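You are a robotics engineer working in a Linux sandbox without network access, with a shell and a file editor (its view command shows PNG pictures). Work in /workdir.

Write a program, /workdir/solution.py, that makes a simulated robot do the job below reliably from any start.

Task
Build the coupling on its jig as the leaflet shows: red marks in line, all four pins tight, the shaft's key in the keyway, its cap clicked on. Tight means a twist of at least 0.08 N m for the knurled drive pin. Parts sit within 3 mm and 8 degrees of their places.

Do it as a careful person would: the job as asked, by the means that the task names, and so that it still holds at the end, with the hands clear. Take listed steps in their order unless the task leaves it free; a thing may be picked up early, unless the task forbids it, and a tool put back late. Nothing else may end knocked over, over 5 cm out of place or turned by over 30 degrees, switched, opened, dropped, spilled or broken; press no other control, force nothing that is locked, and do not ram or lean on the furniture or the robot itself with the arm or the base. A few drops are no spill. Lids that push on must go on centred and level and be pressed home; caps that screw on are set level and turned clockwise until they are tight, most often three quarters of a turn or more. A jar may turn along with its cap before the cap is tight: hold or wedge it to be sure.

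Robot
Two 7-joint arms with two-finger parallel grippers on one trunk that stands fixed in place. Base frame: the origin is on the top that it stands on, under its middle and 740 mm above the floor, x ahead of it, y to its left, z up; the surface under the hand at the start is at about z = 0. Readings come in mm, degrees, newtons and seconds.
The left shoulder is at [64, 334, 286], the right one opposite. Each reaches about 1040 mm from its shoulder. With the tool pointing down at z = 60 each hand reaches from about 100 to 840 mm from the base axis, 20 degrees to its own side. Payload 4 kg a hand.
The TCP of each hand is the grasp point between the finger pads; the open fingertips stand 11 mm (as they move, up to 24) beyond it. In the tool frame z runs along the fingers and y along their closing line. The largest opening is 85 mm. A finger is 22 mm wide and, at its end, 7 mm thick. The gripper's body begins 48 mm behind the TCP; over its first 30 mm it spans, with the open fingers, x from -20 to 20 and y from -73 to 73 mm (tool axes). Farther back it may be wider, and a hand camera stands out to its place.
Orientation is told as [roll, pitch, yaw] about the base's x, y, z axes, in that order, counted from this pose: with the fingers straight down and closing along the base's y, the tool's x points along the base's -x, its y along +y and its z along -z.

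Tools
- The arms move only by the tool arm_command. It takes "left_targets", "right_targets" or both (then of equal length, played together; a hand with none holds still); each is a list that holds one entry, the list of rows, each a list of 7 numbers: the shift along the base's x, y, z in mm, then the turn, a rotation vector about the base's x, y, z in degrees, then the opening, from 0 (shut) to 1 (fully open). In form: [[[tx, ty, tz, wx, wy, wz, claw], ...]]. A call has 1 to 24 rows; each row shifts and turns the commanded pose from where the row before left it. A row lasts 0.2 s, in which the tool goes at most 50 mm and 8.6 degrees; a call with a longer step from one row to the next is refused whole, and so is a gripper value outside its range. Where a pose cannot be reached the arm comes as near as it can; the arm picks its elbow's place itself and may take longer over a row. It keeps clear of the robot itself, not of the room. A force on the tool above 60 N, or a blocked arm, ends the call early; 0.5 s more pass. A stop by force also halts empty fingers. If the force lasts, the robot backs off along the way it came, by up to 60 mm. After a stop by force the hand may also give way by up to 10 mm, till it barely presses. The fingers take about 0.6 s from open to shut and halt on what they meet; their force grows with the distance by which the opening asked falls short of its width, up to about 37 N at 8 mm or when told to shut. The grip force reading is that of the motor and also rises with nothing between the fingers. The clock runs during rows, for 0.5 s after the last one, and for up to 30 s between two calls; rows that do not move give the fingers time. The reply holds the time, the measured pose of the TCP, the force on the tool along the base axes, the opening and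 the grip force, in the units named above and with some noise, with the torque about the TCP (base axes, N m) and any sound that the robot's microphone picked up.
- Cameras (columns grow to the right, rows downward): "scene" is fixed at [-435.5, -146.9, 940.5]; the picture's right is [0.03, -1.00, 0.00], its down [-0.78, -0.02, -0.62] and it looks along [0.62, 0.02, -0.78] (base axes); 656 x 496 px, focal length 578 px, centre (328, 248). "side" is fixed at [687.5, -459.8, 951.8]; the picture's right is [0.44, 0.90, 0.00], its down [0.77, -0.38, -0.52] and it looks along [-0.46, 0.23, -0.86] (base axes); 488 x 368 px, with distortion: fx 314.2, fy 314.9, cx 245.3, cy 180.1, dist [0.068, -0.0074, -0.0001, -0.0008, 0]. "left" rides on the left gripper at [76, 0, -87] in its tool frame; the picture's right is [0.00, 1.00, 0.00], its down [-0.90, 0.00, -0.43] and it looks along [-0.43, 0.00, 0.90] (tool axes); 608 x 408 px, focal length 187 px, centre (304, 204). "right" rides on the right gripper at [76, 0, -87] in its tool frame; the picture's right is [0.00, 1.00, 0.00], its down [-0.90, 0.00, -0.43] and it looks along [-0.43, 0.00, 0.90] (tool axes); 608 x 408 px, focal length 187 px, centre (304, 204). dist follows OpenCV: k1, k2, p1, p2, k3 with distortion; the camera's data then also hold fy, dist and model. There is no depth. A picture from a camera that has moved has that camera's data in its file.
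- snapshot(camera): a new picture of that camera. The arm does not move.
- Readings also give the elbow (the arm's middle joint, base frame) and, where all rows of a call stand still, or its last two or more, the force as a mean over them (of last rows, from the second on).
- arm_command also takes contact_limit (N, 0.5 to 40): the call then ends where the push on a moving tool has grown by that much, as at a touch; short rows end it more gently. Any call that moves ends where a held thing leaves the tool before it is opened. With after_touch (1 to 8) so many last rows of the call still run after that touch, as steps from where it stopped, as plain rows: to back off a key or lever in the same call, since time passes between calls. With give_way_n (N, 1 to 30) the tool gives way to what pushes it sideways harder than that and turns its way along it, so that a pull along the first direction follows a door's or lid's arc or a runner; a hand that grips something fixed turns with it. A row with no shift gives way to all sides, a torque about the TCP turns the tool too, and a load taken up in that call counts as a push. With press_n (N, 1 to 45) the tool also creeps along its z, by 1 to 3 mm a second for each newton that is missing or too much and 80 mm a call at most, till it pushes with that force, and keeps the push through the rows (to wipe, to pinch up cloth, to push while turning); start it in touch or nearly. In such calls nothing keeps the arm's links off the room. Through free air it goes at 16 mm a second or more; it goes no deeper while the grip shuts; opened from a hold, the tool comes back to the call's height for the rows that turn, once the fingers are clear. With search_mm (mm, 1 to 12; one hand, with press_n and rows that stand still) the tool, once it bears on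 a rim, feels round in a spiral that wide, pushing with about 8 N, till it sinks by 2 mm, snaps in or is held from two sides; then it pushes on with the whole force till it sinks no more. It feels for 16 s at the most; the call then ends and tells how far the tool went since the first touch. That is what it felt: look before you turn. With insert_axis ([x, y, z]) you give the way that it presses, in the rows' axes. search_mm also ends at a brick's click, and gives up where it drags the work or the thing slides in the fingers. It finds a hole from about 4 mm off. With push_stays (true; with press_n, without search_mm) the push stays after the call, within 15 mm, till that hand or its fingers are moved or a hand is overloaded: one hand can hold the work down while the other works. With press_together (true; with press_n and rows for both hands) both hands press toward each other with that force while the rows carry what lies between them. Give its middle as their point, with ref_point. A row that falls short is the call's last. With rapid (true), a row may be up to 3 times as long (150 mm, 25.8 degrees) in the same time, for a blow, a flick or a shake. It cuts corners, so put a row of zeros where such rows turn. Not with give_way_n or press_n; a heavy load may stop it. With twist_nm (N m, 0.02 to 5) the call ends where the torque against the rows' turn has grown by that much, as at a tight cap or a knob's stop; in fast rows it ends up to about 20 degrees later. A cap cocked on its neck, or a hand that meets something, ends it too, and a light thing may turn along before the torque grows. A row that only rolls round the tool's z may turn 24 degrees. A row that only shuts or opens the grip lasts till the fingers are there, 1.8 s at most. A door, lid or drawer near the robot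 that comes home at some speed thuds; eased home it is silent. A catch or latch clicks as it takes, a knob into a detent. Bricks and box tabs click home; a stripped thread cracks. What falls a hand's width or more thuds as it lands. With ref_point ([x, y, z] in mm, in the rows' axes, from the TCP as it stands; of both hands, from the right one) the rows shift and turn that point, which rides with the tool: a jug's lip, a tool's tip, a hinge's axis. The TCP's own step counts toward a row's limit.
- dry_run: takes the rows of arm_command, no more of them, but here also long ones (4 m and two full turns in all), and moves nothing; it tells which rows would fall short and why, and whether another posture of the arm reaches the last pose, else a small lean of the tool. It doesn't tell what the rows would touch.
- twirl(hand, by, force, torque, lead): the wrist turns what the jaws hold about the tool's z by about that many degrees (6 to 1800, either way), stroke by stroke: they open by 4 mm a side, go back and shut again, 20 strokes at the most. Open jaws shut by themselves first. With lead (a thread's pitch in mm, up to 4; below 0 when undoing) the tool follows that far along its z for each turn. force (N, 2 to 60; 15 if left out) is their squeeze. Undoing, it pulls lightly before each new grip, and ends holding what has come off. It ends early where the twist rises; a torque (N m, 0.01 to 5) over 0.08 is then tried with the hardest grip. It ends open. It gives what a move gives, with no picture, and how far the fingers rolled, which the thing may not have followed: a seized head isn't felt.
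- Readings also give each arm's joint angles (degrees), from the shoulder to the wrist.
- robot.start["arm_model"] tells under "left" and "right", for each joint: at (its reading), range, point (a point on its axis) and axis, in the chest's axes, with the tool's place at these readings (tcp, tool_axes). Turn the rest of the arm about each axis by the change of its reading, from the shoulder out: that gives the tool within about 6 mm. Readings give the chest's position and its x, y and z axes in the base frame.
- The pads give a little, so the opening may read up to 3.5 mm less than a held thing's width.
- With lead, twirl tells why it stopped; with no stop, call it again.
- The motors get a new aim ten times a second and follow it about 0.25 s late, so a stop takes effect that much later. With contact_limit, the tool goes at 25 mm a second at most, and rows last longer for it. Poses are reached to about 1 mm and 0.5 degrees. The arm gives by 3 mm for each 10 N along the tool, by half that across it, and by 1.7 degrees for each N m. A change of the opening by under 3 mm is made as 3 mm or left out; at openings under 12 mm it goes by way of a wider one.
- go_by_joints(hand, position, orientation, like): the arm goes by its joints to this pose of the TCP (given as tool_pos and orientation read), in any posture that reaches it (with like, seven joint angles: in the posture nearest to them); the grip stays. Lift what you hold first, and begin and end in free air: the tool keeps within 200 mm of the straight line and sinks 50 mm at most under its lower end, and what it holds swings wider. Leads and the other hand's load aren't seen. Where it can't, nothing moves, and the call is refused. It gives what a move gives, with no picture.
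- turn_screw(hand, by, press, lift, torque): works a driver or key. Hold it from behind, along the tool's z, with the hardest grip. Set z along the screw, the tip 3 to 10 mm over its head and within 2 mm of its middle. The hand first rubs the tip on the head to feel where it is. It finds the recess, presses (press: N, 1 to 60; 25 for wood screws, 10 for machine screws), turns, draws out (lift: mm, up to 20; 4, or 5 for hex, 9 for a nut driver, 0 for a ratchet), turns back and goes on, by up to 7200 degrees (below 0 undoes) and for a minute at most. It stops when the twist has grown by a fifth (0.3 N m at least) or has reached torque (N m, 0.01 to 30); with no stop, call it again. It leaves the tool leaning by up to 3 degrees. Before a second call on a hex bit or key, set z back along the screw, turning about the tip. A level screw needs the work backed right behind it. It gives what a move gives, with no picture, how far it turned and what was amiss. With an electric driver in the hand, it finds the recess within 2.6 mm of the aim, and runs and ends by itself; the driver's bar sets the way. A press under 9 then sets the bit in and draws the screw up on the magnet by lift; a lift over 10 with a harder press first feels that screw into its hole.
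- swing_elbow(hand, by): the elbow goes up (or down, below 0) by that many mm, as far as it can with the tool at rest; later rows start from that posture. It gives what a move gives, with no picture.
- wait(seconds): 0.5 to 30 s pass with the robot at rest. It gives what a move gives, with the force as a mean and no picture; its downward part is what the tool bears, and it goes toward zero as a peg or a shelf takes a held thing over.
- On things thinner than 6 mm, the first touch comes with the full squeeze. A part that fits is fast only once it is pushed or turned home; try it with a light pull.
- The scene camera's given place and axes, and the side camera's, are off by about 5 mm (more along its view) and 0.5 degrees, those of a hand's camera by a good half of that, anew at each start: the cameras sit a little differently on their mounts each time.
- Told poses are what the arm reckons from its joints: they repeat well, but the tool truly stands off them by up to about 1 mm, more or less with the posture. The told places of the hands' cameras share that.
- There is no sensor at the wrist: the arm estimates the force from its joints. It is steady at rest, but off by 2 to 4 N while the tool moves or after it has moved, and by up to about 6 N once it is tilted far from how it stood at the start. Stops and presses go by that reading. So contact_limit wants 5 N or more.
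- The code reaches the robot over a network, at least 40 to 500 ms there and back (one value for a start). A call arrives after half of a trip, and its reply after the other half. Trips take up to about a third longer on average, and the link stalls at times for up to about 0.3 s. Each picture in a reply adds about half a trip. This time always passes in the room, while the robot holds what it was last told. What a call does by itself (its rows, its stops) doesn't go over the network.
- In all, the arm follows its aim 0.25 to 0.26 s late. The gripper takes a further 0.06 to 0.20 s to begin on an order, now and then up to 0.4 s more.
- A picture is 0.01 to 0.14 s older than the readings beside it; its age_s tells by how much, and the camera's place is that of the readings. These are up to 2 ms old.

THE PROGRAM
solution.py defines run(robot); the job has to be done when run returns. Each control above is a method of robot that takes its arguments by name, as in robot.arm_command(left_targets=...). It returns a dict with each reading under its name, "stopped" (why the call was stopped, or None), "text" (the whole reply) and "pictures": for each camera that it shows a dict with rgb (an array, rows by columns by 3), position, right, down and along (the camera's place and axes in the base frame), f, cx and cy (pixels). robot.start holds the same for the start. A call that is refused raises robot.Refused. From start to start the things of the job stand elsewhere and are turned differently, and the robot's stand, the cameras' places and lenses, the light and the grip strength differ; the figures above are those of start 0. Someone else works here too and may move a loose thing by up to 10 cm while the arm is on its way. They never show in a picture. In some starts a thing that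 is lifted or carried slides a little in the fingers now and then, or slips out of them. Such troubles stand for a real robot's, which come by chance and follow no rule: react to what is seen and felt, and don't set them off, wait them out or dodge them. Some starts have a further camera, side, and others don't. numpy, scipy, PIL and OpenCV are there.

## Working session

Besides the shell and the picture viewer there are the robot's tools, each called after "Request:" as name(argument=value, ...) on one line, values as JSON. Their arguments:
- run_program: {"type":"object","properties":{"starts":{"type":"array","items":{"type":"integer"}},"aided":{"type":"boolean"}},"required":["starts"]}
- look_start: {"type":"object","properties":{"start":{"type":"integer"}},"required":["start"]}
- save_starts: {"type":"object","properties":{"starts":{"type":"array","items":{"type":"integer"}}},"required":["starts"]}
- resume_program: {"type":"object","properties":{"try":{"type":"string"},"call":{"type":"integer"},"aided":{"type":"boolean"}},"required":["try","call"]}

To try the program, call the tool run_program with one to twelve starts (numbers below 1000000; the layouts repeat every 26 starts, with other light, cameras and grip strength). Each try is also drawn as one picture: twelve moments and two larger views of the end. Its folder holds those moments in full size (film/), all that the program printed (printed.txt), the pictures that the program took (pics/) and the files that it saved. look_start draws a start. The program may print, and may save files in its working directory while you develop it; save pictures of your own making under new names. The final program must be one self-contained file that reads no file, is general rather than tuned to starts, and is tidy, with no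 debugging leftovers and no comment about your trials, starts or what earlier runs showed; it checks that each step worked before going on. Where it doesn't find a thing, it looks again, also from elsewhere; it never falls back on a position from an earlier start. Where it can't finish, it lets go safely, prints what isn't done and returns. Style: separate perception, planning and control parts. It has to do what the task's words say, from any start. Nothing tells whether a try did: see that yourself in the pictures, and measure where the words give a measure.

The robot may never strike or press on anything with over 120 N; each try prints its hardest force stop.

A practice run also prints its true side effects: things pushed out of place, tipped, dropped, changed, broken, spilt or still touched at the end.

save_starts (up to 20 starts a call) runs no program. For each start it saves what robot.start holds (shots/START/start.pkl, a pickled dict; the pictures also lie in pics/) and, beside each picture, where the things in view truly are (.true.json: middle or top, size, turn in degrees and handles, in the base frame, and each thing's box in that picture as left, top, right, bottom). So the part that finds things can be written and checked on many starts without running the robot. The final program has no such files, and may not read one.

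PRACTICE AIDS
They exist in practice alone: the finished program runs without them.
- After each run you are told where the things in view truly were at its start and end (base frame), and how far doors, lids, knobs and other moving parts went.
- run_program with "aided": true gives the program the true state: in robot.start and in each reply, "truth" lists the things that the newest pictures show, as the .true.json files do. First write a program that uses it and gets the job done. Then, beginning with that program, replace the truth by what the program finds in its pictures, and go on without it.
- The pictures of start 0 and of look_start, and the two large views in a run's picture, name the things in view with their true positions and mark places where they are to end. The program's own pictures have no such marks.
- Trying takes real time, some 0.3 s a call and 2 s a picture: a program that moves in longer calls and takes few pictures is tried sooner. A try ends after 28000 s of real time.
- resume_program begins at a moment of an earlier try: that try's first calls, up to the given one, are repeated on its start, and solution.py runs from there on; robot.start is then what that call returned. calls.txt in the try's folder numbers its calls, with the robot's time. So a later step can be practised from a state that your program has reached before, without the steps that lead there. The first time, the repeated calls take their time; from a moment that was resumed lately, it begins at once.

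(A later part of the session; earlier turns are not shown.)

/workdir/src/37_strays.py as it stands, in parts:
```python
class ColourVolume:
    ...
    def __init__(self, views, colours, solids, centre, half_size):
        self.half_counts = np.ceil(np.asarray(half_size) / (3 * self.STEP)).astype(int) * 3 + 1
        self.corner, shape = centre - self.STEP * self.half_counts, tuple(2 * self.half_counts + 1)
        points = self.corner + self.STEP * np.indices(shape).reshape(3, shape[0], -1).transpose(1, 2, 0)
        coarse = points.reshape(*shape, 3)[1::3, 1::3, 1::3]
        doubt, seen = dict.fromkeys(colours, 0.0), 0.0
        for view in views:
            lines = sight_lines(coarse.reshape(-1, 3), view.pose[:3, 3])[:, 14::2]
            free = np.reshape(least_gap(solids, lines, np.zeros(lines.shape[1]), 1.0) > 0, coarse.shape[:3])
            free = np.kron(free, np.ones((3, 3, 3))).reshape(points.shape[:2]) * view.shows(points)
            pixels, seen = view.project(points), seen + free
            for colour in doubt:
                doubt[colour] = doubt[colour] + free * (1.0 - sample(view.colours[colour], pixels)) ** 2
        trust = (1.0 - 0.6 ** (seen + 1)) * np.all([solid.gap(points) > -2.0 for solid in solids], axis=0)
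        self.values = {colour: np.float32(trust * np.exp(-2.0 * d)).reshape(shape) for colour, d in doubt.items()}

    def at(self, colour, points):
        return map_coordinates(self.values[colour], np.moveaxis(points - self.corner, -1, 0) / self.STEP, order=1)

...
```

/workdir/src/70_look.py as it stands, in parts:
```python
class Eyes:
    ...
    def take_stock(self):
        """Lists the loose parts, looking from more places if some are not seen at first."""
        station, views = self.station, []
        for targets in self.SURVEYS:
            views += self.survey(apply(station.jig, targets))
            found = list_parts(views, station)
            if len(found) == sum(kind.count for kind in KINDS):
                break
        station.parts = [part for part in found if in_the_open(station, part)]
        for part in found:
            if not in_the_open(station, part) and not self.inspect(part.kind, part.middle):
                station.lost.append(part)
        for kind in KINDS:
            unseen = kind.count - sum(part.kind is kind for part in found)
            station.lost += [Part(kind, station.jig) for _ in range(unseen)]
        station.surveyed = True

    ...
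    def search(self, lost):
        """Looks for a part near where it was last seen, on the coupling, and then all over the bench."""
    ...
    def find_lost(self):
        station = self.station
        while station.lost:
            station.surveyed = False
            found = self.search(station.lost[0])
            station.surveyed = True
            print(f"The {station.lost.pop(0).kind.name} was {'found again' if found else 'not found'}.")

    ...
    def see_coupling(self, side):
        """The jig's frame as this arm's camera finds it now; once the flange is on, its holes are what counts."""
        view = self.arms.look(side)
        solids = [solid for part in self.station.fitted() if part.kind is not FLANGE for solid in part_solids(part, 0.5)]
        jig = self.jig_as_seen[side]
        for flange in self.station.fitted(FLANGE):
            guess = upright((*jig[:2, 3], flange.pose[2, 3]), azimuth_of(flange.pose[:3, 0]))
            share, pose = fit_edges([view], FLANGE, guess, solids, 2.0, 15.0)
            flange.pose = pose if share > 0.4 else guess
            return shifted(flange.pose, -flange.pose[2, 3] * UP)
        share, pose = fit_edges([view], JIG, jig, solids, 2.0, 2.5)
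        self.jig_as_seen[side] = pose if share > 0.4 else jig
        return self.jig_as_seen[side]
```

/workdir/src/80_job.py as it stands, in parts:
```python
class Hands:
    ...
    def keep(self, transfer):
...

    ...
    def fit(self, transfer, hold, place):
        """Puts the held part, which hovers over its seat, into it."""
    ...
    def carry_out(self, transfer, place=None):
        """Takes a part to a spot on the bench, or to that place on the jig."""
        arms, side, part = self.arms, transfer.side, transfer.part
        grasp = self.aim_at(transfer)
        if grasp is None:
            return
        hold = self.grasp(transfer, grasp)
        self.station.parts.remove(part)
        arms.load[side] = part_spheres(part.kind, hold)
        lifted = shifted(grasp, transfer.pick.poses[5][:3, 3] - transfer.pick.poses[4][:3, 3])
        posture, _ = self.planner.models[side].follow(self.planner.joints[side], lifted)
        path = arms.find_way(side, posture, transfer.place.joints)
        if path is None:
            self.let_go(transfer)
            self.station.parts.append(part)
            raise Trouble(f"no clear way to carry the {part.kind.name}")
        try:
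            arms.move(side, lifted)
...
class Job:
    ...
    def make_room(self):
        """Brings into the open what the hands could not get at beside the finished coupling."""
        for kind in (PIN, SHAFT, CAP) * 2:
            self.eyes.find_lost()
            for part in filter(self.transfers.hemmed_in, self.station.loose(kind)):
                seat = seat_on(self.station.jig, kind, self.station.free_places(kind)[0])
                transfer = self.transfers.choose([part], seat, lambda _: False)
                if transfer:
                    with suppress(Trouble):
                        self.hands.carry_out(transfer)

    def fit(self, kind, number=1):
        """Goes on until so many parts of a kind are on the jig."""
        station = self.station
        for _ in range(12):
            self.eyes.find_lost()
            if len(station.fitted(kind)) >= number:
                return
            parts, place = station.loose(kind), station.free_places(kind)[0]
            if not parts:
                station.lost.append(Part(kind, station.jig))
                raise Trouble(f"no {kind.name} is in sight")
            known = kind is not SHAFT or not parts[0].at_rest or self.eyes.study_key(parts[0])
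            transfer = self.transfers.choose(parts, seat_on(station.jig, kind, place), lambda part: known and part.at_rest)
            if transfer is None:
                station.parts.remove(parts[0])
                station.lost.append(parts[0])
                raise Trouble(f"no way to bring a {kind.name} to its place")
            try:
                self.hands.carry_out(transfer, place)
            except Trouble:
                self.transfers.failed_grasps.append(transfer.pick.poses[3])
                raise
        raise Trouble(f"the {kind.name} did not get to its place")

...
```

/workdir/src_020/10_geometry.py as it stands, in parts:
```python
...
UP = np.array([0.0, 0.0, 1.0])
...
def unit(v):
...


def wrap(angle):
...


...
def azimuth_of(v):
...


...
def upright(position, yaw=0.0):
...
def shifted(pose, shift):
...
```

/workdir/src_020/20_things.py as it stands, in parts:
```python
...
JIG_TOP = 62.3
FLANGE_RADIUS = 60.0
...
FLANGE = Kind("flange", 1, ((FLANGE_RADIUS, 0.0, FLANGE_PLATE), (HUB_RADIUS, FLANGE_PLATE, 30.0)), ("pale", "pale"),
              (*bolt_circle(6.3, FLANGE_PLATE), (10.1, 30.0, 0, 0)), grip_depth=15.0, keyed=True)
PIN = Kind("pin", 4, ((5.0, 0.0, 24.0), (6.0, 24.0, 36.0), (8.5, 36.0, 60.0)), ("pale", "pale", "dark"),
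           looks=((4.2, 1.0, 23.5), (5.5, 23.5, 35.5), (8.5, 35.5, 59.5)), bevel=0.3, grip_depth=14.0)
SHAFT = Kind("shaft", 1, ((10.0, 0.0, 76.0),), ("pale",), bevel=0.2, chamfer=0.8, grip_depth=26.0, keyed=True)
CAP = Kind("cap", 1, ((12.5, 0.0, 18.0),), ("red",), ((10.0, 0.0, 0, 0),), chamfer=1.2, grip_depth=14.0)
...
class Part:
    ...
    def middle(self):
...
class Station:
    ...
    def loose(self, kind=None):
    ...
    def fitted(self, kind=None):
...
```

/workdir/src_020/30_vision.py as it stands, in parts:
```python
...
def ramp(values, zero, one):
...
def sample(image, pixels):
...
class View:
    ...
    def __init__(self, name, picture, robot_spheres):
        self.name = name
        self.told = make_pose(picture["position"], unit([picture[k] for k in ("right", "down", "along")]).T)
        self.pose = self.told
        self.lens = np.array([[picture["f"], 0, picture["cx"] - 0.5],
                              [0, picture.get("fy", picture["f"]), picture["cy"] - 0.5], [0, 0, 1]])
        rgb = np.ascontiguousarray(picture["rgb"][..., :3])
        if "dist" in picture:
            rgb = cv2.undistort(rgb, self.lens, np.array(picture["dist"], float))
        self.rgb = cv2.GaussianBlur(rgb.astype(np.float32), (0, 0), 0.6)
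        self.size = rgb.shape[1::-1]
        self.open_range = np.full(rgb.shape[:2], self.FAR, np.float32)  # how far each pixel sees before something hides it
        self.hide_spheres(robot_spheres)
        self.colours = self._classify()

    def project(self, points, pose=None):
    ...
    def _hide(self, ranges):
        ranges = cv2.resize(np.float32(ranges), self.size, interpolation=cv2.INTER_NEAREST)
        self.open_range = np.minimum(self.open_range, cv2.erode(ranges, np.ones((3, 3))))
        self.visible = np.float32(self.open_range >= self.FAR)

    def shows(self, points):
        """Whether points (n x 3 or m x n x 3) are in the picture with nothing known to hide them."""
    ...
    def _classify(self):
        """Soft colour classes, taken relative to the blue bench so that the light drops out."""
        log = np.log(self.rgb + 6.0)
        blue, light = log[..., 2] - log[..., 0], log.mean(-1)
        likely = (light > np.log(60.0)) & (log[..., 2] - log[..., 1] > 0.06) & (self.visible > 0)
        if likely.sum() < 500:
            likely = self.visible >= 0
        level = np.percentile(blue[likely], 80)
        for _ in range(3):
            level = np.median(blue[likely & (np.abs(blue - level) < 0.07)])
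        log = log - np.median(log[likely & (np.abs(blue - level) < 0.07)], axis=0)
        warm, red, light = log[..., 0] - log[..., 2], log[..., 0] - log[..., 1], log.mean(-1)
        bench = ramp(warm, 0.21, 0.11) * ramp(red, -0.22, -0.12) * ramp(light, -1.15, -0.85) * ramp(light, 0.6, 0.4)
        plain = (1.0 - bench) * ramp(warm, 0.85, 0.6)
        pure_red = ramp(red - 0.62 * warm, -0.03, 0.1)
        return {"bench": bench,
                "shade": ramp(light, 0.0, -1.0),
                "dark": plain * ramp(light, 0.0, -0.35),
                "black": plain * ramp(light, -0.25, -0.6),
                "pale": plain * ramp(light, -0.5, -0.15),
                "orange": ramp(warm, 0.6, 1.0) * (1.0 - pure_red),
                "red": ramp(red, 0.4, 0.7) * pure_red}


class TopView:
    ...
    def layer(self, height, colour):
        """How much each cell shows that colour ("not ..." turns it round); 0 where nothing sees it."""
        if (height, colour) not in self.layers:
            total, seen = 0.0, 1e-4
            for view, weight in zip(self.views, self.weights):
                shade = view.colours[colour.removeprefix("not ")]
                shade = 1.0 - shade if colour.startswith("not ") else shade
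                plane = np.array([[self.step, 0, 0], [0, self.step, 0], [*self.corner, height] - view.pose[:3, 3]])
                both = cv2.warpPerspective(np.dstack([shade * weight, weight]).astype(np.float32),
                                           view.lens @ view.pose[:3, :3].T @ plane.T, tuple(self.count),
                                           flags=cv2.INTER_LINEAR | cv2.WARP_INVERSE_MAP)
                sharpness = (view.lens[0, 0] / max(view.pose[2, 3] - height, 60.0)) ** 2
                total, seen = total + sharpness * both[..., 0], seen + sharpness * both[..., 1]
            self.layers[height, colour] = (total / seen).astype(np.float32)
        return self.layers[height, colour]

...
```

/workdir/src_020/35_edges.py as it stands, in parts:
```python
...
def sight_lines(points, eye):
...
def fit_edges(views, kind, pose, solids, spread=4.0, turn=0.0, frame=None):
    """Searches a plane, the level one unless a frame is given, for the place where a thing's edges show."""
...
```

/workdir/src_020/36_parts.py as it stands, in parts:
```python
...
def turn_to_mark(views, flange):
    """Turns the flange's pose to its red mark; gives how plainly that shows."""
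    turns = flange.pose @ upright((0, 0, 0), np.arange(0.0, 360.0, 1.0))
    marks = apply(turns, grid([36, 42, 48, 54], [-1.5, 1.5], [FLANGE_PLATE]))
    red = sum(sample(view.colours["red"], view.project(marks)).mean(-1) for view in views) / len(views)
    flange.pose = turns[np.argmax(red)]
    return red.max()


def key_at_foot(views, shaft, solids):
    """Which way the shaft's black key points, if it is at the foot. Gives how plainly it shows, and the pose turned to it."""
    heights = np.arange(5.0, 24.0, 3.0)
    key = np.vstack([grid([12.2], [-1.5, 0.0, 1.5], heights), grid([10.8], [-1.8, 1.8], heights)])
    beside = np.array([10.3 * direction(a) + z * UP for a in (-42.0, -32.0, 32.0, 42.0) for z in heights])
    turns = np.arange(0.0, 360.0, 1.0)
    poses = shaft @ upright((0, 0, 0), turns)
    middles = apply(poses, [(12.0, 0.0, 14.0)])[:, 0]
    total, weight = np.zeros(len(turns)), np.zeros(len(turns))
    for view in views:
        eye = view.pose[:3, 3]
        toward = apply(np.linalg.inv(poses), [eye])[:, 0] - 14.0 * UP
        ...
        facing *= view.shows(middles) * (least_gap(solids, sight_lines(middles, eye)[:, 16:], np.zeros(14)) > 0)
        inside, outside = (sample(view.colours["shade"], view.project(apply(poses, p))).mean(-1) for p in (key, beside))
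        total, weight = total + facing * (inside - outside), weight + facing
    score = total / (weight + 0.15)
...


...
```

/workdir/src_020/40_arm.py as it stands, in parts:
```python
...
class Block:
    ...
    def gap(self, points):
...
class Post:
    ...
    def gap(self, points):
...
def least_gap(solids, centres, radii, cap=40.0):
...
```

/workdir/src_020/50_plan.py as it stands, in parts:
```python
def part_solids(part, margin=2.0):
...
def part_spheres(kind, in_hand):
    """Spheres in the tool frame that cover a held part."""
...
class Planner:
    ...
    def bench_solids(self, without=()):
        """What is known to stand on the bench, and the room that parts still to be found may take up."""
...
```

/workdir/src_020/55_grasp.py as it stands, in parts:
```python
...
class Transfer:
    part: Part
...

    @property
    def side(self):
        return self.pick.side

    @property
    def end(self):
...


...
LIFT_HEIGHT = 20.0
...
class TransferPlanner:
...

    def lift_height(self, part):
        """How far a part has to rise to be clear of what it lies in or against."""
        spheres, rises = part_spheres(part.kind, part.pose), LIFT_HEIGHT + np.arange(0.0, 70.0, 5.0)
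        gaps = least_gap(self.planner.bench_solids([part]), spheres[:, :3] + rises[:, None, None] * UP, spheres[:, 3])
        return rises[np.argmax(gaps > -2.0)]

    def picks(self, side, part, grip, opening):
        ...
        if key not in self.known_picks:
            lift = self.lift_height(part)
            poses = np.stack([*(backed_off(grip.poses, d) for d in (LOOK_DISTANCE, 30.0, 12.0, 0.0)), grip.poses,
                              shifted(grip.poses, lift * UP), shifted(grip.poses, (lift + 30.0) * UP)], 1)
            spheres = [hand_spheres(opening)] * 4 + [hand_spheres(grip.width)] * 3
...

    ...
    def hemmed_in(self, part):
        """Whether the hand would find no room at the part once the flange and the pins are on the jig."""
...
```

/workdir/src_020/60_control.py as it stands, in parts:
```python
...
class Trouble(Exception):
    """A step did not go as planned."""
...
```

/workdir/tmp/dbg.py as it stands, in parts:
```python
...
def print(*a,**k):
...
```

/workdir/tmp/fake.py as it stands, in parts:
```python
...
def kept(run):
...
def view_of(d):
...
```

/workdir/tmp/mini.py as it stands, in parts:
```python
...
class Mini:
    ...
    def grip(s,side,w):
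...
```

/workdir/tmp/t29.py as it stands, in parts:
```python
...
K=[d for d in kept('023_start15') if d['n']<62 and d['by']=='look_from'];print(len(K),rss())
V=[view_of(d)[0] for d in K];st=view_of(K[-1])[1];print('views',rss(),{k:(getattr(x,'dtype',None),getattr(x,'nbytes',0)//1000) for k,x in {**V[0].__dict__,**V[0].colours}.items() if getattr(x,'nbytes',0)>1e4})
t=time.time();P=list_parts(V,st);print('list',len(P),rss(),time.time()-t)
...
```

View /workdir/tmp/o.png

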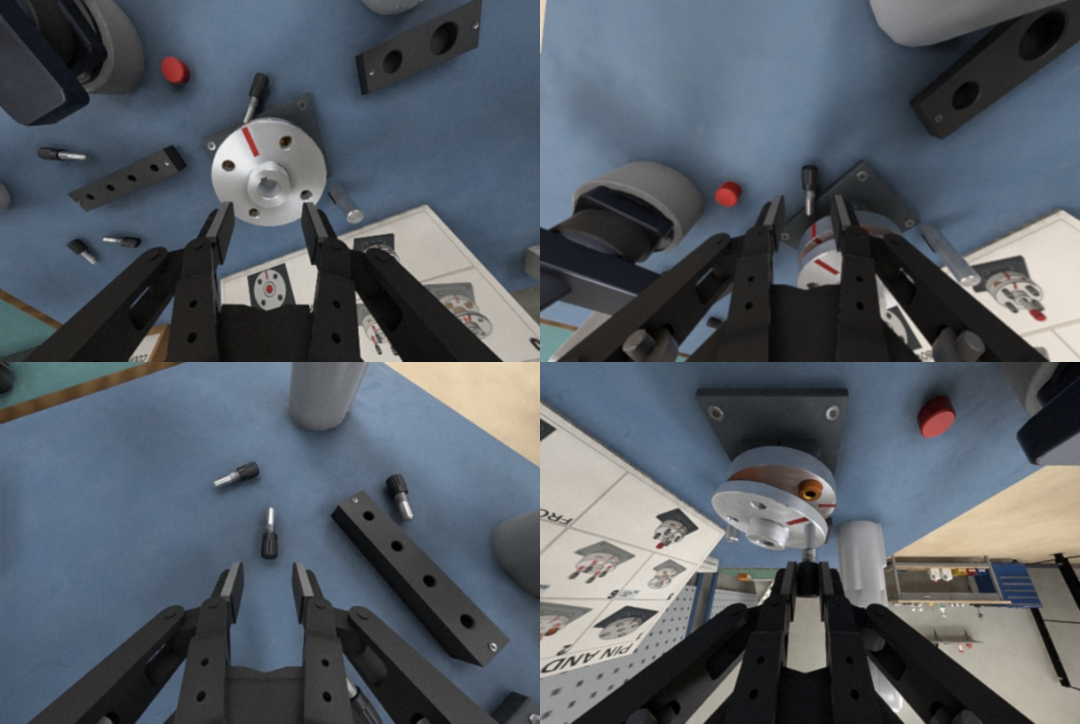

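```bash
cd /workdir && grep -n '"black"' src/*.py | cut -c1-100; python3 - <<'E'
def sub(p,*pairs):
    s=open(p).read()
    for a,b in pairs:
        assert s.count(a)==1,(p,a,s.count(a))
        s=s.replace(a,b)
    open(p,'w').write(s)
sub('src/30_vision.py',
("        self.colours = self._classify()\n","        self.classes = {name: np.uint8(255.0 * share + 0.5) for name, share in self._classify().items()}\n"
 "\n    @property\n    def visible(self):\n        return self.open_range >= self.FAR\n"
 "\n    def colour(self, name):\n        \"\"\"How far each pixel belongs to a colour class, from 0 to 1.\"\"\"\n        return self.classes[name] / np.float32(255.0)\n"),
("        self.visible = np.float32(self.open_range >= self.FAR)\n",""),
("& (self.visible > 0)","& self.visible"),
("likely = self.visible >= 0","likely = np.ones_like(likely)"),
('                "black": plain * ramp(light, -0.25, -0.6),\n',''),
('view.colours[colour.removeprefix("not ")]','view.colour(colour.removeprefix("not "))'))
sub('src/36_parts.py',('view.colours["red"]','view.colour("red")'),('view.colours["shade"]','view.colour("shade")'))
s=open('src/37_strays.py').read()
a=s.index("        points = self.corner + self.STEP * np.indices");b=s.index("    def at(self, colour, points):")
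s=s[:a]+'''        first = self.corner + self.STEP * np.moveaxis(np.indices((3, *shape[1:])), 0, -1)
        slabs = [self._slab(views, colours, solids, first + (self.STEP * k, 0, 0)) for k in range(0, shape[0], 3)]
        self.values = dict(zip(colours, np.concatenate(slabs, 1)))

    @staticmethod
    def _slab(views, colours, solids, cells):
        points, coarse = cells.reshape(3, -1, 3), cells[1, 1::3, 1::3]
        doubt, seen = np.zeros((len(colours), *points.shape[:2])), 0.0
        for view in views:
            lines = sight_lines(coarse.reshape(-1, 3), view.pose[:3, 3])[:, 14::2]
            free = np.reshape(least_gap(solids, lines, np.zeros(lines.shape[1]), 1.0) > 0, coarse.shape[:2])
            free = np.kron(free, np.ones((3, 3))).ravel() * view.shows(points)
            pixels, seen = view.project(points), seen + free
            doubt += [free * (1.0 - sample(view.colour(colour), pixels)) ** 2 for colour in colours]
        trust = (1.0 - 0.6 ** (seen + 1)) * np.all([solid.gap(points) > -2.0 for solid in solids], axis=0)
        return np.float32(trust * np.exp(-2.0 * doubt)).reshape(-1, *cells.shape[:3])

'''+s[b:]
open('src/37_strays.py','w').write(s)
sub('src/55_grasp.py',
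('''    def lift_height(self, part):
        """How far a part has to rise to be clear of what it lies in or against."""
        spheres, rises = part_spheres(part.kind, part.pose), LIFT_HEIGHT + np.arange(0.0, 70.0, 5.0)
        gaps = least_gap(self.planner.bench_solids([part]), spheres[:, :3] + rises[:, None, None] * UP, spheres[:, 3])
        return rises[np.argmax(gaps > -2.0)]
''','''    def lift_of(self, part):
        """The shift that takes a part clear of what it lies in or against, and out from under the jig's flange."""
        spheres = part_spheres(part.kind, part.pose)
        outward = (spheres[:, :3] - self.station.jig[:3, 3]) * (1, 1, 0)
        under = FLANGE_RADIUS + 8.0 + spheres[:, 3] - np.linalg.norm(outward, axis=1)
        aside = max(under.max(), 0.0) * unit(outward[under.argmax()]) * (part.middle[2] < JIG_TOP - 15.0)
        shifts = aside + (LIFT_HEIGHT + np.arange(0.0, 70.0, 5.0))[:, None] * UP
        gaps = least_gap(self.planner.bench_solids([part]), spheres[:, :3] + shifts[:, None], spheres[:, 3])
        return shifts[np.argmax(gaps > -2.0)]
'''),
("lift = self.lift_height(part)","lift = self.lift_of(part)"),
("shifted(grip.poses, lift * UP), shifted(grip.poses, (lift + 30.0) * UP)]","shifted(grip.poses, lift), shifted(grip.poses, lift + 30.0 * UP)]"))
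E
sed -i 's/,\*\*V\[0\].colours}/}/' tmp/t29.py; python3 tmp/t29.py; python3 tmp/t26.py | cut -c1-100
cat > tmp/t31.py <<'E'
exec(open('/workdir/tmp/fake.py').read())
for run in sorted(glob.glob('runs/02[23]*/keep.pkl')):
    run=run.split('/')[1];out=[]
    for d in kept(run):
        if d['by']=='see_coupling' and any(n=='flange' and f for n,p,f in d['parts']):
            v,st=view_of(d);solids=[s for p in st.fitted() if p.kind is not FLANGE for s in part_solids(p,0.5)];fl=st.fitted(FLANGE)[0]
            sh,pose=fit_edges([v],FLANGE,upright(fl.pose[:3,3],azimuth_of(fl.pose[:3,0])),solids,2.0,15.0)
            out.append('%.2f/%d'%(sh,wrap(azimuth_of(pose[:3,0])-azimuth_of(st.jig[:3,0]))))
    print(run,*out)
E
python3 tmp/t31.py
```

```text
src/30_vision.py:89:                "black": plain * ramp(light, -0.25, -0.6),
imports (96, 96)
22 (130, 145)
views (277, 276) {'rgb': (dtype('float32'), 2976), 'open_range': (dtype('float32'), 992)}
list 13 (262, 360) 9.587213039398193
stray (263, 360) 7.196085453033447
020_start12 [280, 282, 284, 286] {'name': 'centring spigot', 'centre': [339.0, -264.0, 71.0], 'size'
lying 0.25360169491525425 [ 339.97 -263.45   71.05] 77.00622686243923 5.805785894393921
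stray spigot 0.16484233027412779 [ 361.48 -291.43   69.8 ] 78.26317762895452 3.6145365238189697
stray bush 0.12186007147811982 [ 332.9  -308.13   79.05] 4.855807057486994 3.5004284381866455
none there [140, 171, 173, 175] 0.1396551724137931 [ 337.27 -283.76   71.44] 85.755513018714
020_start13 [462, 464, 466, 468] {'name': 'centring spigot', 'centre': [346.0, -258.0, 72.0], 'size'
lying 0.25426829268292683 [ 345.85 -257.92   72.18] 88.40743418472911 5.741605997085571
stray spigot 0.11666383743286134 [ 361.08 -288.09   70.6 ] 80.17051371860686 4.15818452835083
stray bush 0.1088835603942282 [ 332.87 -305.99   80.91] 5.542959602541115 4.166404724121094
none there [315, 317, 319, 321] 0.1109865470852018 [ 339.24 -286.72   70.45] 87.2015244707993
022_start11 0.51/0 0.53/-1 0.80/0 0.44/1
022_start14 0.52/0 0.42/0 0.40/-1 0.66/0 0.60/-1 0.68/-2
023_start11 0.52/3 0.52/-1 0.79/0 0.45/0 0.70/-1 0.75/2
023_start15 0.45/0 0.62/0 0.46/0 0.77/0 0.57/0 0.70/-1
023_start16 0.58/0 0.58/0 0.36/-4 0.50/0 0.48/0 0.67/-1 0.59/-2
023_start17 0.16/-9 0.12/-16 0.17/-12 0.31/-2
023_start18 0.40/-1 0.66/0 0.38/-4 0.55/0 0.61/-1 0.54/-2
023_start20 0.67/1 0.56/0 0.50/0 0.49/0 0.67/1 0.63/1
023_start21 0.48/2 0.48/-1 0.65/0 0.68/0 0.63/1 0.58/-1
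023_start22 0.49/-1 0.42/0 0.44/0 0.66/0 0.65/-1 0.62/-1
023_start23 0.51/-1 0.63/-1 0.41/0 0.41/0 0.54/1 0.62/2 0.73/2
```

```bash
cd /workdir && for s in 16 23; do awk '/did not go in/{print buf; exit} /see_coupling/{buf=""; n=0} {if(n++<8) buf=buf"\n"$0} /^TRANSFER/{t=$0} END{print t}' runs/023_start$s/log.txt | cut -c1-200; done; grep -h "in hand" runs/023*/log.txt | awk '{print}' | python3 -c "
import sys,re,numpy as np
E=[]
for l in sys.stdin:
    m=re.search(r'err \[(.*?)\] tilt (\d+)/(\d+)',l)
    if m: E.append([*map(float,m[1].split()),int(m[2]),int(m[3])])
E=np.array(E);print(len(E),np.percentile(np.hypot(E[:,0],E[:,1]),[50,90,99]),np.percentile(E[:,2],[1,10,50,90,99]),np.percentile(np.minimum(E[:,4],180-E[:,4]),[50,90,99]))"; grep -c search_mm runs/023*/log.txt
```

```text
   211 look right see_coupling
     in hand err [-1.3  0.8 -0.9] tilt 0/5 base [ 333.5 -263. ] -134.7
   212 707.8 move arm_c r {'contact_limit': 7.0} [392.2, -276.9, 144.5] [-2.6, 0.1, -2.2] 17.2 
   213 709.4 move arm_c r  [392.3, -277.7, 144.4] [-2.3, 0.4, -1.6] 17.2 
   214 712.1 move arm_c r {'contact_limit': 6.0} [392.0, -277.2, 137.2] [-2.7, -0.6, 1.7] 17.2 ['stopped in row 8 (right hand): the force on the tool changed by as much as was asked; the ']
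   215 714.0 move arm_c r {'contact_limit': 6.0} [392.1, -277.2, 136.8] [-3.4, 0.0, 1.0] 17.2 ['stopped in row 4 (right hand): the force on the tool changed by as much as was asked; the ']
   216 724.0 insert arm_c r {'press_n': 9.0, 'insert_axis': [0, 0, -1], 'search_mm': 5.0} [388.1, -278.0, 123.0] [-0.9, 1.1, 0.3] 17.2 ['the right tool went since the first touch: [-4.1, -0.4, -13.5]'
   217 726.4 move arm_c r  [388.3, -278.1, 156.1] [-1.5, 1.5, -2.0] 17.2 
TRANSFER pin [ 568.6 -414.4    8.5] right  -18 72 17.0 37.0 3.3 [-14.8  58.1   0.   55.9  -6.   83.  -18.1] [-28.3  62.8 -22.6  80.8 -18.2 100.2 147.9]

   268 look right see_coupling
     in hand err [ 1.3 -2.4  0.8] tilt 0/7 base [ 331.2 -260.5] -134.9
   269 968.7 move arm_c r {'contact_limit': 7.0} [320.9, -198.6, 142.6] [1.2, -2.2, -1.5] 17.1 
   270 970.2 move arm_c r  [321.0, -198.7, 142.6] [1.2, -2.2, -1.7] 17.1 
   271 972.3 move arm_c r {'contact_limit': 6.0} [321.0, -199.7, 138.9] [-1.5, 0.0, 0.2] 17.1 ['stopped in row 6 (right hand): the force on the tool changed by as much as was asked; the ']
   272 974.1 move arm_c r {'contact_limit': 6.0} [321.2, -200.2, 138.7] [-0.4, -2.4, 2.2] 17.1 ['stopped in row 5 (right hand): the force on the tool changed by as much as was asked; the ']
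   273 988.0 insert arm_c r {'press_n': 9.0, 'insert_axis': [0, 0, -1], 'search_mm': 5.0} [322.5, -198.3, 113.3] [0.9, 0.4, -2.7] 17.1 ['the right tool went since the first touch: [1.3, 1.5, -24.4]', 
   274 990.6 move arm_c r  [322.9, -198.2, 155.0] [-1.0, 0.4, -3.0] 17.1 
TRANSFER pin [ 468.1 -350.7    8.5] right  22 -68 17.0 37.0 2.5 [  20.4   31.2    0.   119.6   40.1   35.5 -122.9] [ 72.4  47.1   0.  116.4  44.   79.6  12.3]
117 [0.86023253 1.50530984 3.17155687] [-2.3   -1.1    0.     0.6    2.484] [0.   1.   9.52]
runs/023_start11/log.txt:3
runs/023_start15/log.txt:0
runs/023_start16/log.txt:2
runs/023_start17/log.txt:2
runs/023_start18/log.txt:1
runs/023_start20/log.txt:0
runs/023_start21/log.txt:3
runs/023_start22/log.txt:1
runs/023_start23/log.txt:1
runs/023_start24/log.txt:0
runs/023_start25/log.txt:0
runs/023_start6/log.txt:0
```

```bash
cd /workdir && cat > tmp/sub.py <<'E'
def sub(p,*pairs):
    s=open('/workdir/'+p).read()
    for a,b in pairs:
        assert s.count(a)==1,(p,a,s.count(a))
        s=s.replace(a,b)
    open('/workdir/'+p,'w').write(s)
E
python3 - <<'E'
exec(open('/workdir/tmp/sub.py').read())
sub('src/70_look.py',
('''            station.surveyed = False
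            found = self.search(station.lost[0])
''','''            station.parts = [part for part in station.parts if part is not station.lost[0]]
            station.surveyed = False
            found = self.search(station.lost[0])
'''),
('''            station.parts.remove(part)
            station.lost.append(part)
''','''            station.lost.append(part)
'''),
('''            flange.pose = pose if share > 0.4 else guess
''','''            if share < 0.3:
                self.station.lost.append(flange)
                raise Trouble("the flange does not seem to sit as it did")
            flange.pose = pose if share > 0.4 else guess
'''))
sub('src/80_job.py',
('''                station.parts.remove(parts[0])
''',''),
('''        """Brings into the open what the hands could not get at beside the finished coupling."""
''','''        """Brings into the open what is propped up, or what the hands could not get at beside the finished coupling."""
'''),
('''            for part in filter(self.transfers.hemmed_in, self.station.loose(kind)):
''','''            for part in [p for p in self.station.loose(kind) if not p.at_rest or self.transfers.hemmed_in(p)]:
'''),
('''            self.eyes.find_lost()
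            if len(station.fitted(kind)) >= number:
                return
''','''            self.eyes.find_lost()
            if len(station.fitted(kind)) >= number:
                return
            if kind in (PIN, SHAFT, CAP):
                self.fit(FLANGE)
'''))
E
./build.sh && python3 tmp/names.py; ./build.sh tmp/dbg.py
```

```text
undefined {}
unused []
long [482, 785, 1281, 1479, 1531, 1817]
```

Request:
run_program(starts=[17,24,25,6,2,3], aided=true)

```text
start 17: the program ran to its end; ended at 2077 s after 619 calls; force stops 0; side effects: none; picture: runs/024_start17/film.png
truly, at the start (base frame, mm): buffer bush middle [337.0, 54.0, 12.0], turned 156.0 degrees; buffer bush middle [200.0, 249.0, 12.0], turned -93.0 degrees; buffer bush middle [295.0, -159.0, 12.0], turned -61.0 degrees; buffer bush middle [269.0, -109.0, 12.0], turned 51.0 degrees; centring spigot middle [-4.0, 113.0, 17.0], turned 136.0 degrees; bronze spacer middle [297.0, 299.0, 5.0], turned -149.0 degrees; coupling flange middle [399.0, 472.0, 15.0], turned -27.0 degrees; keyed shaft middle [291.0, 206.0, 38.0], turned 16.0 degrees; shaft cap middle [58.0, 71.0, 9.0], turned -49.0 degrees; knurled drive pin middle [80.0, -139.0, 9.0], turned 126.0 degrees; knurled drive pin middle [122.0, 142.0, 13.0], turned -176.0 degrees; knurled drive pin middle [239.0, -186.0, 9.0], turned -124.0 degrees; knurled drive pin middle [234.0, -275.0, 9.0], turned -5.0 degrees; leaflet middle [491.0, 141.0, 133.0], turned -85.0 degrees; coupling carton middle [590.0, -390.0, 65.0], turned -93.0 degrees
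truly, at the end (base frame, mm): buffer bush middle [169.0, 99.0, 58.0], turned -135.0 degrees; buffer bush middle [232.0, 99.0, 58.0], turned -165.0 degrees; buffer bush middle [169.0, 161.0, 58.0], turned -75.0 degrees; buffer bush middle [231.0, 161.0, 58.0], turned 135.0 degrees; centring spigot middle [200.0, 130.0, 63.0], turned 118.0 degrees; bronze spacer middle [200.0, 130.0, 67.0], turned -106.0 degrees; coupling flange middle [200.0, 130.0, 87.0], turned -90.0 degrees; keyed shaft middle [199.0, 131.0, 118.0], turned -91.0 degrees; shaft cap middle [201.0, 131.0, 150.0], turned -50.0 degrees; knurled drive pin middle [232.0, 161.0, 80.0], turned 10.0 degrees; knurled drive pin middle [231.0, 99.0, 80.0], turned -57.0 degrees; knurled drive pin middle [169.0, 99.0, 80.0], turned -89.0 degrees; knurled drive pin middle [169.0, 162.0, 80.0], turned -147.0 degrees
put in bush 2: the hand did not get hold of the bush
put on the flange, red marks in line: the left arm was stopped on its way: stopped (left hand): the held thing left the tool; the commanded pose is now the measured one
The flange was found again.
The coupling is built.

start 24: the program ran to its end; ended at 2110 s after 667 calls; force stops 0; side effects: none; picture: runs/024_start24/film.png
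truly, at the start (base frame, mm): buffer bush middle [34.0, 94.0, 12.0], turned -161.0 degrees; buffer bush middle [134.0, 355.0, 12.0], turned 133.0 degrees; buffer bush middle [139.0, -97.0, 12.0], turned -163.0 degrees; buffer bush middle [237.0, -177.0, 12.0], turned -37.0 degrees; centring spigot middle [353.0, 246.0, 17.0], turned 39.0 degrees; bronze spacer middle [170.0, 496.0, 5.0], turned -32.0 degrees; coupling flange middle [148.0, 647.0, 15.0], turned 123.0 degrees; keyed shaft middle [419.0, 131.0, 38.0], turned 70.0 degrees; shaft cap middle [112.0, 247.0, 9.0], turned 102.0 degrees; knurled drive pin middle [215.0, 268.0, 14.0], turned 124.0 degrees; knurled drive pin middle [273.0, 271.0, 14.0], turned 80.0 degrees; knurled drive pin middle [403.0, -98.0, 9.0], turned -37.0 degrees; knurled drive pin middle [262.0, 21.0, 9.0], turned 86.0 degrees; leaflet middle [582.0, 201.0, 133.0], turned -86.0 degrees; buffer box middle [650.0, 640.0, 26.0], turned -82.0 degrees
truly, at the end (base frame, mm): buffer bush middle [219.0, 149.0, 58.0], turned 166.0 degrees; buffer bush middle [219.0, 211.0, 58.0], turned 162.0 degrees; buffer bush middle [281.0, 212.0, 58.0], turned -15.0 degrees; buffer bush middle [281.0, 149.0, 58.0], turned -45.0 degrees; centring spigot middle [250.0, 180.0, 63.0], turned 103.0 degrees; bronze spacer middle [250.0, 180.0, 67.0], turned -50.0 degrees; coupling flange middle [250.0, 181.0, 87.0], turned -90.0 degrees; keyed shaft middle [249.0, 181.0, 118.0], turned -91.0 degrees; shaft cap middle [250.0, 181.0, 150.0], turned 70.0 degrees; knurled drive pin middle [219.0, 212.0, 80.0], turned -165.0 degrees; knurled drive pin middle [281.0, 149.0, 80.0], turned -9.0 degrees; knurled drive pin middle [219.0, 149.0, 80.0], turned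 -104.0 degrees; knurled drive pin middle [281.0, 212.0, 80.0], turned 15.0 degrees
put in bush 3: the left arm was stopped on its way: stopped (left hand): the held thing left the tool; the commanded pose is now the measured one
The bush was found again.
put on the spacer: the left arm was stopped on its way: stopped (left hand): the held thing left the tool; the commanded pose is now the measured one
The spacer was found again.
The coupling is built.

start 25: the program ran to its end; ended at 2331 s after 706 calls; force stops 0; side effects: none; picture: runs/024_start25/film.png
truly, at the start (base frame, mm): buffer bush middle [387.0, -116.0, 12.0], turned 177.0 degrees; buffer bush middle [520.0, -307.0, 12.0], turned -76.0 degrees; buffer bush middle [316.0, -393.0, 12.0], turned 95.0 degrees; buffer bush middle [586.0, -566.0, 12.0], turned 51.0 degrees; centring spigot middle [147.0, -74.0, 17.0], turned 60.0 degrees; bronze spacer middle [222.0, -392.0, 5.0], turned -117.0 degrees; coupling flange middle [88.0, 87.0, 15.0], turned 134.0 degrees; keyed shaft middle [2.0, -213.0, 38.0], turned -10.0 degrees; shaft cap middle [337.0, -133.0, 9.0], turned 128.0 degrees; knurled drive pin middle [496.0, -619.0, 9.0], turned 175.0 degrees; knurled drive pin middle [257.0, -131.0, 9.0], turned 111.0 degrees; knurled drive pin middle [463.0, -423.0, 9.0], turned -56.0 degrees; knurled drive pin middle [595.0, -389.0, 9.0], turned 82.0 degrees; leaflet middle [603.0, -63.0, 133.0], turned -31.0 degrees
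truly, at the end (base frame, mm): buffer bush middle [376.0, -262.0, 58.0], turned -120.0 degrees; buffer bush middle [288.0, -261.0, 58.0], turned 90.0 degrees; buffer bush middle [333.0, -218.0, 58.0], turned 0.0 degrees; centring spigot middle [332.0, -262.0, 63.0], turned 44.0 degrees; bronze spacer middle [332.0, -262.0, 67.0], turned -118.0 degrees; coupling flange middle [332.0, -262.0, 87.0], turned -46.0 degrees; keyed shaft middle [331.0, -263.0, 118.0], turned -48.0 degrees; shaft cap middle [333.0, -262.0, 150.0], turned -161.0 degrees; knurled drive pin middle [332.0, -306.0, 80.0], turned -72.0 degrees; knurled drive pin middle [288.0, -261.0, 80.0], turned -117.0 degrees; knurled drive pin middle [333.0, -218.0, 80.0], turned 70.0 degrees; knurled drive pin middle [376.0, -262.0, 80.0], turned -10.0 degrees; buffer box middle [290.0, 346.0, 26.0], turned -37.0 degrees
put in pin 1: the pin did not go in
put in pin 1: the flange does not seem to sit as it did
The flange was found again.
The coupling is built.

start 6: the program ran to its end; ended at 2192 s after 632 calls; force stops 0; side effects: none; picture: runs/024_start6/film.png
truly, at the start (base frame, mm): buffer bush middle [264.0, -84.0, 12.0], turned 68.0 degrees; buffer bush middle [154.0, -100.0, 12.0], turned 38.0 degrees; buffer bush middle [130.0, -49.0, 12.0], turned -20.0 degrees; buffer bush middle [313.0, 85.0, 12.0], turned -10.0 degrees; centring spigot middle [143.0, 381.0, 17.0], turned -75.0 degrees; bronze spacer middle [334.0, 172.0, 5.0], turned 170.0 degrees; coupling flange middle [279.0, 659.0, 15.0], turned 94.0 degrees; keyed shaft middle [322.0, 389.0, 38.0], turned -133.0 degrees; shaft cap middle [300.0, 543.0, 9.0], turned 103.0 degrees; knurled drive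 pin middle [271.0, 74.0, 9.0], turned -158.0 degrees; knurled drive pin middle [-6.0, 105.0, 9.0], turned -166.0 degrees; knurled drive pin middle [139.0, 199.0, 9.0], turned -46.0 degrees; knurled drive pin middle [120.0, 110.0, 9.0], turned -70.0 degrees; leaflet middle [503.0, 169.0, 133.0], turned -90.0 degrees
truly, at the end (base frame, mm): buffer bush middle [281.0, 248.0, 58.0], turned -15.0 degrees; buffer bush middle [282.0, 311.0, 58.0], turned -105.0 degrees; buffer bush middle [219.0, 311.0, 58.0], turned -106.0 degrees; buffer bush middle [219.0, 249.0, 58.0], turned -15.0 degrees; bronze spacer middle [250.0, 280.0, 67.0], turned -130.0 degrees; coupling flange middle [250.0, 280.0, 87.0], turned -91.0 degrees; keyed shaft middle [249.0, 280.0, 118.0], turned -90.0 degrees; shaft cap middle [250.0, 280.0, 150.0], turned 41.0 degrees; knurled drive pin middle [282.0, 311.0, 80.0], turned 109.0 degrees; knurled drive pin middle [219.0, 249.0, 80.0], turned -93.0 degrees; knurled drive pin middle [220.0, 311.0, 80.0], turned -11.0 degrees; knurled drive pin middle [281.0, 248.0, 80.0], turned -46.0 degrees
put in pin 1: the flange does not seem to sit as it did
The flange was found again.
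put in pin 4: no way to bring a pin to its place
The pin was found again.
The coupling is built.

start 2: the program ran to its end; ended at 1950 s after 566 calls; force stops 0; side effects: none; picture: runs/024_start2/film.png
truly, at the start (base frame, mm): buffer bush middle [41.0, 84.0, 12.0], turned -23.0 degrees; buffer bush middle [304.0, 47.0, 12.0], turned -106.0 degrees; buffer bush middle [284.0, -147.0, 12.0], turned -119.0 degrees; buffer bush middle [182.0, -194.0, 12.0], turned -3.0 degrees; centring spigot middle [86.0, 246.0, 17.0], turned -10.0 degrees; bronze spacer middle [209.0, 269.0, 5.0], turned -172.0 degrees; coupling flange middle [205.0, 440.0, 15.0], turned 144.0 degrees; keyed shaft middle [290.0, 245.0, 38.0], turned -13.0 degrees; shaft cap middle [304.0, 303.0, 9.0], turned 126.0 degrees; knurled drive pin middle [237.0, -126.0, 9.0], turned 149.0 degrees; knurled drive pin middle [116.0, 147.0, 9.0], turned 160.0 degrees; knurled drive pin middle [287.0, -208.0, 9.0], turned -57.0 degrees; knurled drive pin middle [217.0, -36.0, 9.0], turned 144.0 degrees; leaflet middle [492.0, 24.0, 133.0], turned -77.0 degrees; buffer box middle [600.0, 590.0, 26.0], turned -82.0 degrees
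truly, at the end (base frame, mm): buffer bush middle [169.0, 161.0, 58.0], turned -15.0 degrees; buffer bush middle [168.0, 99.0, 58.0], turned -75.0 degrees; buffer bush middle [231.0, 99.0, 58.0], turned -45.0 degrees; buffer bush middle [231.0, 161.0, 58.0], turned 75.0 degrees; centring spigot middle [200.0, 130.0, 63.0], turned 7.0 degrees; bronze spacer middle [200.0, 130.0, 67.0], turned 172.0 degrees; coupling flange middle [200.0, 130.0, 87.0], turned -90.0 degrees; keyed shaft middle [198.0, 130.0, 118.0], turned -91.0 degrees; shaft cap middle [199.0, 130.0, 150.0], turned -149.0 degrees; knurled drive pin middle [231.0, 161.0, 80.0], turned 86.0 degrees; knurled drive pin middle [169.0, 162.0, 80.0], turned 152.0 degrees; knurled drive pin middle [231.0, 99.0, 80.0], turned -28.0 degrees; knurled drive pin middle [168.0, 99.0, 80.0], turned -91.0 degrees
The coupling is built.

start 3: the program ran to its end; ended at 3142 s after 1048 calls; force stops 0; side effects: none; picture: runs/024_start3/film.png
truly, at the start (base frame, mm): buffer bush middle [521.0, -251.0, 12.0], turned 167.0 degrees; buffer bush middle [510.0, -378.0, 12.0], turned 171.0 degrees; buffer bush middle [463.0, -222.0, 12.0], turned -23.0 degrees; buffer bush middle [511.0, -310.0, 12.0], turned -146.0 degrees; centring spigot middle [169.0, -358.0, 17.0], turned 60.0 degrees; bronze spacer middle [377.0, -141.0, 5.0], turned 14.0 degrees; coupling flange middle [228.0, 84.0, 15.0], turned 132.0 degrees; keyed shaft middle [249.0, -142.0, 38.0], turned -77.0 degrees; shaft cap middle [69.0, -207.0, 9.0], turned -169.0 degrees; knurled drive pin middle [170.0, -250.0, 9.0], turned -139.0 degrees; knurled drive pin middle [553.0, -578.0, 9.0], turned 3.0 degrees; knurled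 drive pin middle [416.0, -356.0, 9.0], turned 7.0 degrees; knurled drive pin middle [388.0, -515.0, 9.0], turned -40.0 degrees; leaflet middle [578.0, -58.0, 133.0], turned -52.0 degrees
truly, at the end (base frame, mm): buffer bush middle [289.0, -262.0, 58.0], turned -122.0 degrees; buffer bush middle [376.0, -261.0, 58.0], turned -120.0 degrees; buffer bush middle [333.0, -305.0, 58.0], turned -59.0 degrees; buffer bush middle [332.0, -217.0, 58.0], turned -90.0 degrees; centring spigot middle [332.0, -262.0, 63.0], turned 28.0 degrees; bronze spacer middle [333.0, -262.0, 67.0], turned -15.0 degrees; coupling flange middle [332.0, -261.0, 87.0], turned -44.0 degrees; keyed shaft middle [378.0, -107.0, 38.0], turned -91.0 degrees; shaft cap middle [69.0, -207.0, 9.0], turned -169.0 degrees; knurled drive pin middle [332.0, -217.0, 80.0], turned 40.0 degrees; knurled drive pin middle [333.0, -305.0, 80.0], turned -89.0 degrees; knurled drive pin middle [288.0, -262.0, 80.0], turned 171.0 degrees; knurled drive pin middle [376.0, -261.0, 80.0], turned -43.0 degrees; buffer box middle [290.0, 346.0, 26.0], turned -37.0 degrees
put in the shaft, key in the keyway: the left arm was stopped on its way: stopped (left hand): the held thing left the tool; the commanded pose is now the measured one
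The shaft was found again.
put in the shaft, key in the keyway: no way to bring a shaft to its place
The shaft was not found.
put in the shaft, key in the keyway: no shaft is in sight
The shaft was not found.
put in the shaft, key in the keyway: no shaft is in sight
The shaft was not found.
put in the shaft, key in the keyway: no shaft is in sight
The shaft was not found.
put in the shaft, key in the keyway: no shaft is in sight
Not done: put in the shaft, key in the keyway; click on the cap
```

```bash
cd /workdir && awk '/STEP put in the shaft/,0' runs/024_start3/log.txt | grep -v "genexpr\|look_from\|set_opening" | cut -c1-190 | head -36; for s in 25 6; do grep -B7 -A0 "does not seem" runs/024_start$s/log.txt | head -0; grep "seat \|no way\|stray" runs/024_start$s/log.txt | cut -c1-170; done; sed -i 's/02\[23\]/024/' tmp/t31.py; python3 tmp/t31.py
```

```text
STEP put in the shaft, key in the keyway after call 491
   493 look left confirm
     refine shaft 0.71 err [ 2.1 -0.3  0. ] tilt 0/0 yaw -167
   495 look left confirm
     refine shaft 0.57 err [ 0.6 -0.7  0. ] tilt 0/0 yaw -167
   497 look left confirm
     refine shaft 0.40 err [ 2.7 -0.8  0. ] tilt 0/0 yaw -167
     refine shaft 0.42 err [ 2.5 -0.7  0. ] tilt 0/0 yaw -167
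     refine shaft 0.27 err [-31.8 -36.8   0. ] tilt 0/0 yaw -167
     refine shaft 0.20 err [-66.9   2.    0. ] tilt 0/0 yaw -167
     refine shaft 0.11 err [-88.5  19.2   0. ] tilt 0/0 yaw -167
   499 look left confirm
     refine shaft 0.62 err [ 1.6 -0.1  0. ] tilt 0/0 yaw -167
   501 look left confirm
     refine shaft 0.47 err [ 0.5 -0.   0. ] tilt 0/0 yaw -167
     refine shaft 0.53 err [ 0.5 -0.   0. ] tilt 0/0 yaw -167
     refine shaft 0.21 err [ -4.8 -48.2   0. ] tilt 0/0 yaw -167
   503 look left confirm
     refine shaft 0.69 err [ 2.1 -1.2  0. ] tilt 0/0 yaw -167
TRANSFER shaft [ 251.1 -143.2   38. ] left stage 0 0 20.0 40.0 0.4 [ 67.8  36.8   0.   88.    0.   55.3 -75.3] [ 58.6  33.6   0.  104.2   0.   42.3 -96.1]
   506 look left confirm
     refine shaft 0.69 err [ 2.  -0.3  0. ] tilt 0/0 yaw -167
   507 1628.6 move arm_c l  [250.5, -141.7, 103.5] [-3.8, -0.7, -0.3] 40.1 
   508 1629.7 move arm_c l  [251.3, -142.3, 104.4] [-2.3, -0.3, -1.1] 40.1 
   509 1632.0 move arm_c l {'contact_limit': 7.0} [250.7, -142.2, 74.4] [-3.2, -3.0, -1.0] 40.1 
   511 1635.5 move arm_c l  [251.2, -143.0, 94.8] [-2.7, 0.7, -1.5] 19.7 
   513 1638.5 move arm_c l {'contact_limit': 7.0} [290.1, -50.1, 94.9] [-3.8, -0.2, -0.5] 19.7 ['stopped in row 3 (left hand): the force on the tool changed by as much as was asked; the c']
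   514 1639.7 move arm_c l {'contact_limit': 7.0} [289.9, -49.8, 94.9] [-4.9, -0.3, -1.1] 19.7 ['stopped in row 3 (left hand): the force on the tool changed by as much as was asked; the c']
   515 1641.2 move arm_c l {'contact_limit': 6.0} [289.9, -49.8, 94.9] [-3.9, -1.0, -1.7] 19.7 ['stopped in row 4 (left hand): the force on the tool changed by as much as was asked; the c']
   516 1642.7 move arm_c l {'contact_limit': 6.0} [289.9, -49.8, 94.9] [-4.0, -1.2, -1.8] 19.7 ['stopped in row 4 (left hand): the force on the tool changed by as much as was asked; the c']
   518 1645.4 move arm_c l  [290.1, -50.1, 144.9] [-2.2, -0.2, -2.4] 29.2 
   520 look left confirm
     refine shaft 0.55 err [0.5 0.9 0. ] tilt 0/0 yaw -161
     refine shaft 0.63 err [0.7 0.9 0. ] tilt 0/0 yaw -131
     refine shaft 0.18 err [  17.4 -113.5    0. ] tilt 0/0 yaw -131
     refine shaft 0.10 err [ 109. -117.    0.] tilt 0/0 yaw -131
     seat flange 0.15 False err [-84.6  61.1  39.3] tilt 0/37 yaw 13
     stray flange at [ 415.1 -314.4   26. ] [282, 284, 286, 288] sure 0.28 [ 416.3 -322.8   48. ] err [-0.7  0.2  0. ] tilt 37/37 8s
  REFUSED go_by_joints it found no way there; nothing moved
     seat flange 0.71 True err [ 0.7 -2.   0.3] tilt 0/0 yaw 0
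>> put in pin 4: no way to bring a pin to its place
     seat pin 0.20 False err [-62.1  -0.7   0. ] tilt 0/0
     stray pin at [132.4 208.9  26. ] [344, 346, 349, 352] sure 0.41 [140.8 197.2  10.1] err [ 1.8 -1.8  1.1] tilt 88/90 3s
024_start17 0.53/0 0.51/-1 0.59/-1 0.77/0 0.76/-2 0.69/-2
024_start2 0.57/0 0.35/0 0.71/0 0.51/0 0.71/-2 0.68/-2
024_start24 0.54/0 0.55/0 0.54/0 0.40/1 0.61/-1 0.60/-2
024_start25 0.57/4 0.14/21 0.56/0 0.56/1 0.76/0 0.41/0 0.70/1 0.69/-3
024_start3 0.51/0 0.64/1 0.61/-1 0.42/0
024_start6 0.32/0 0.53/0 0.52/0 0.54/-1 0.51/0 0.67/-2 0.58/-1
```

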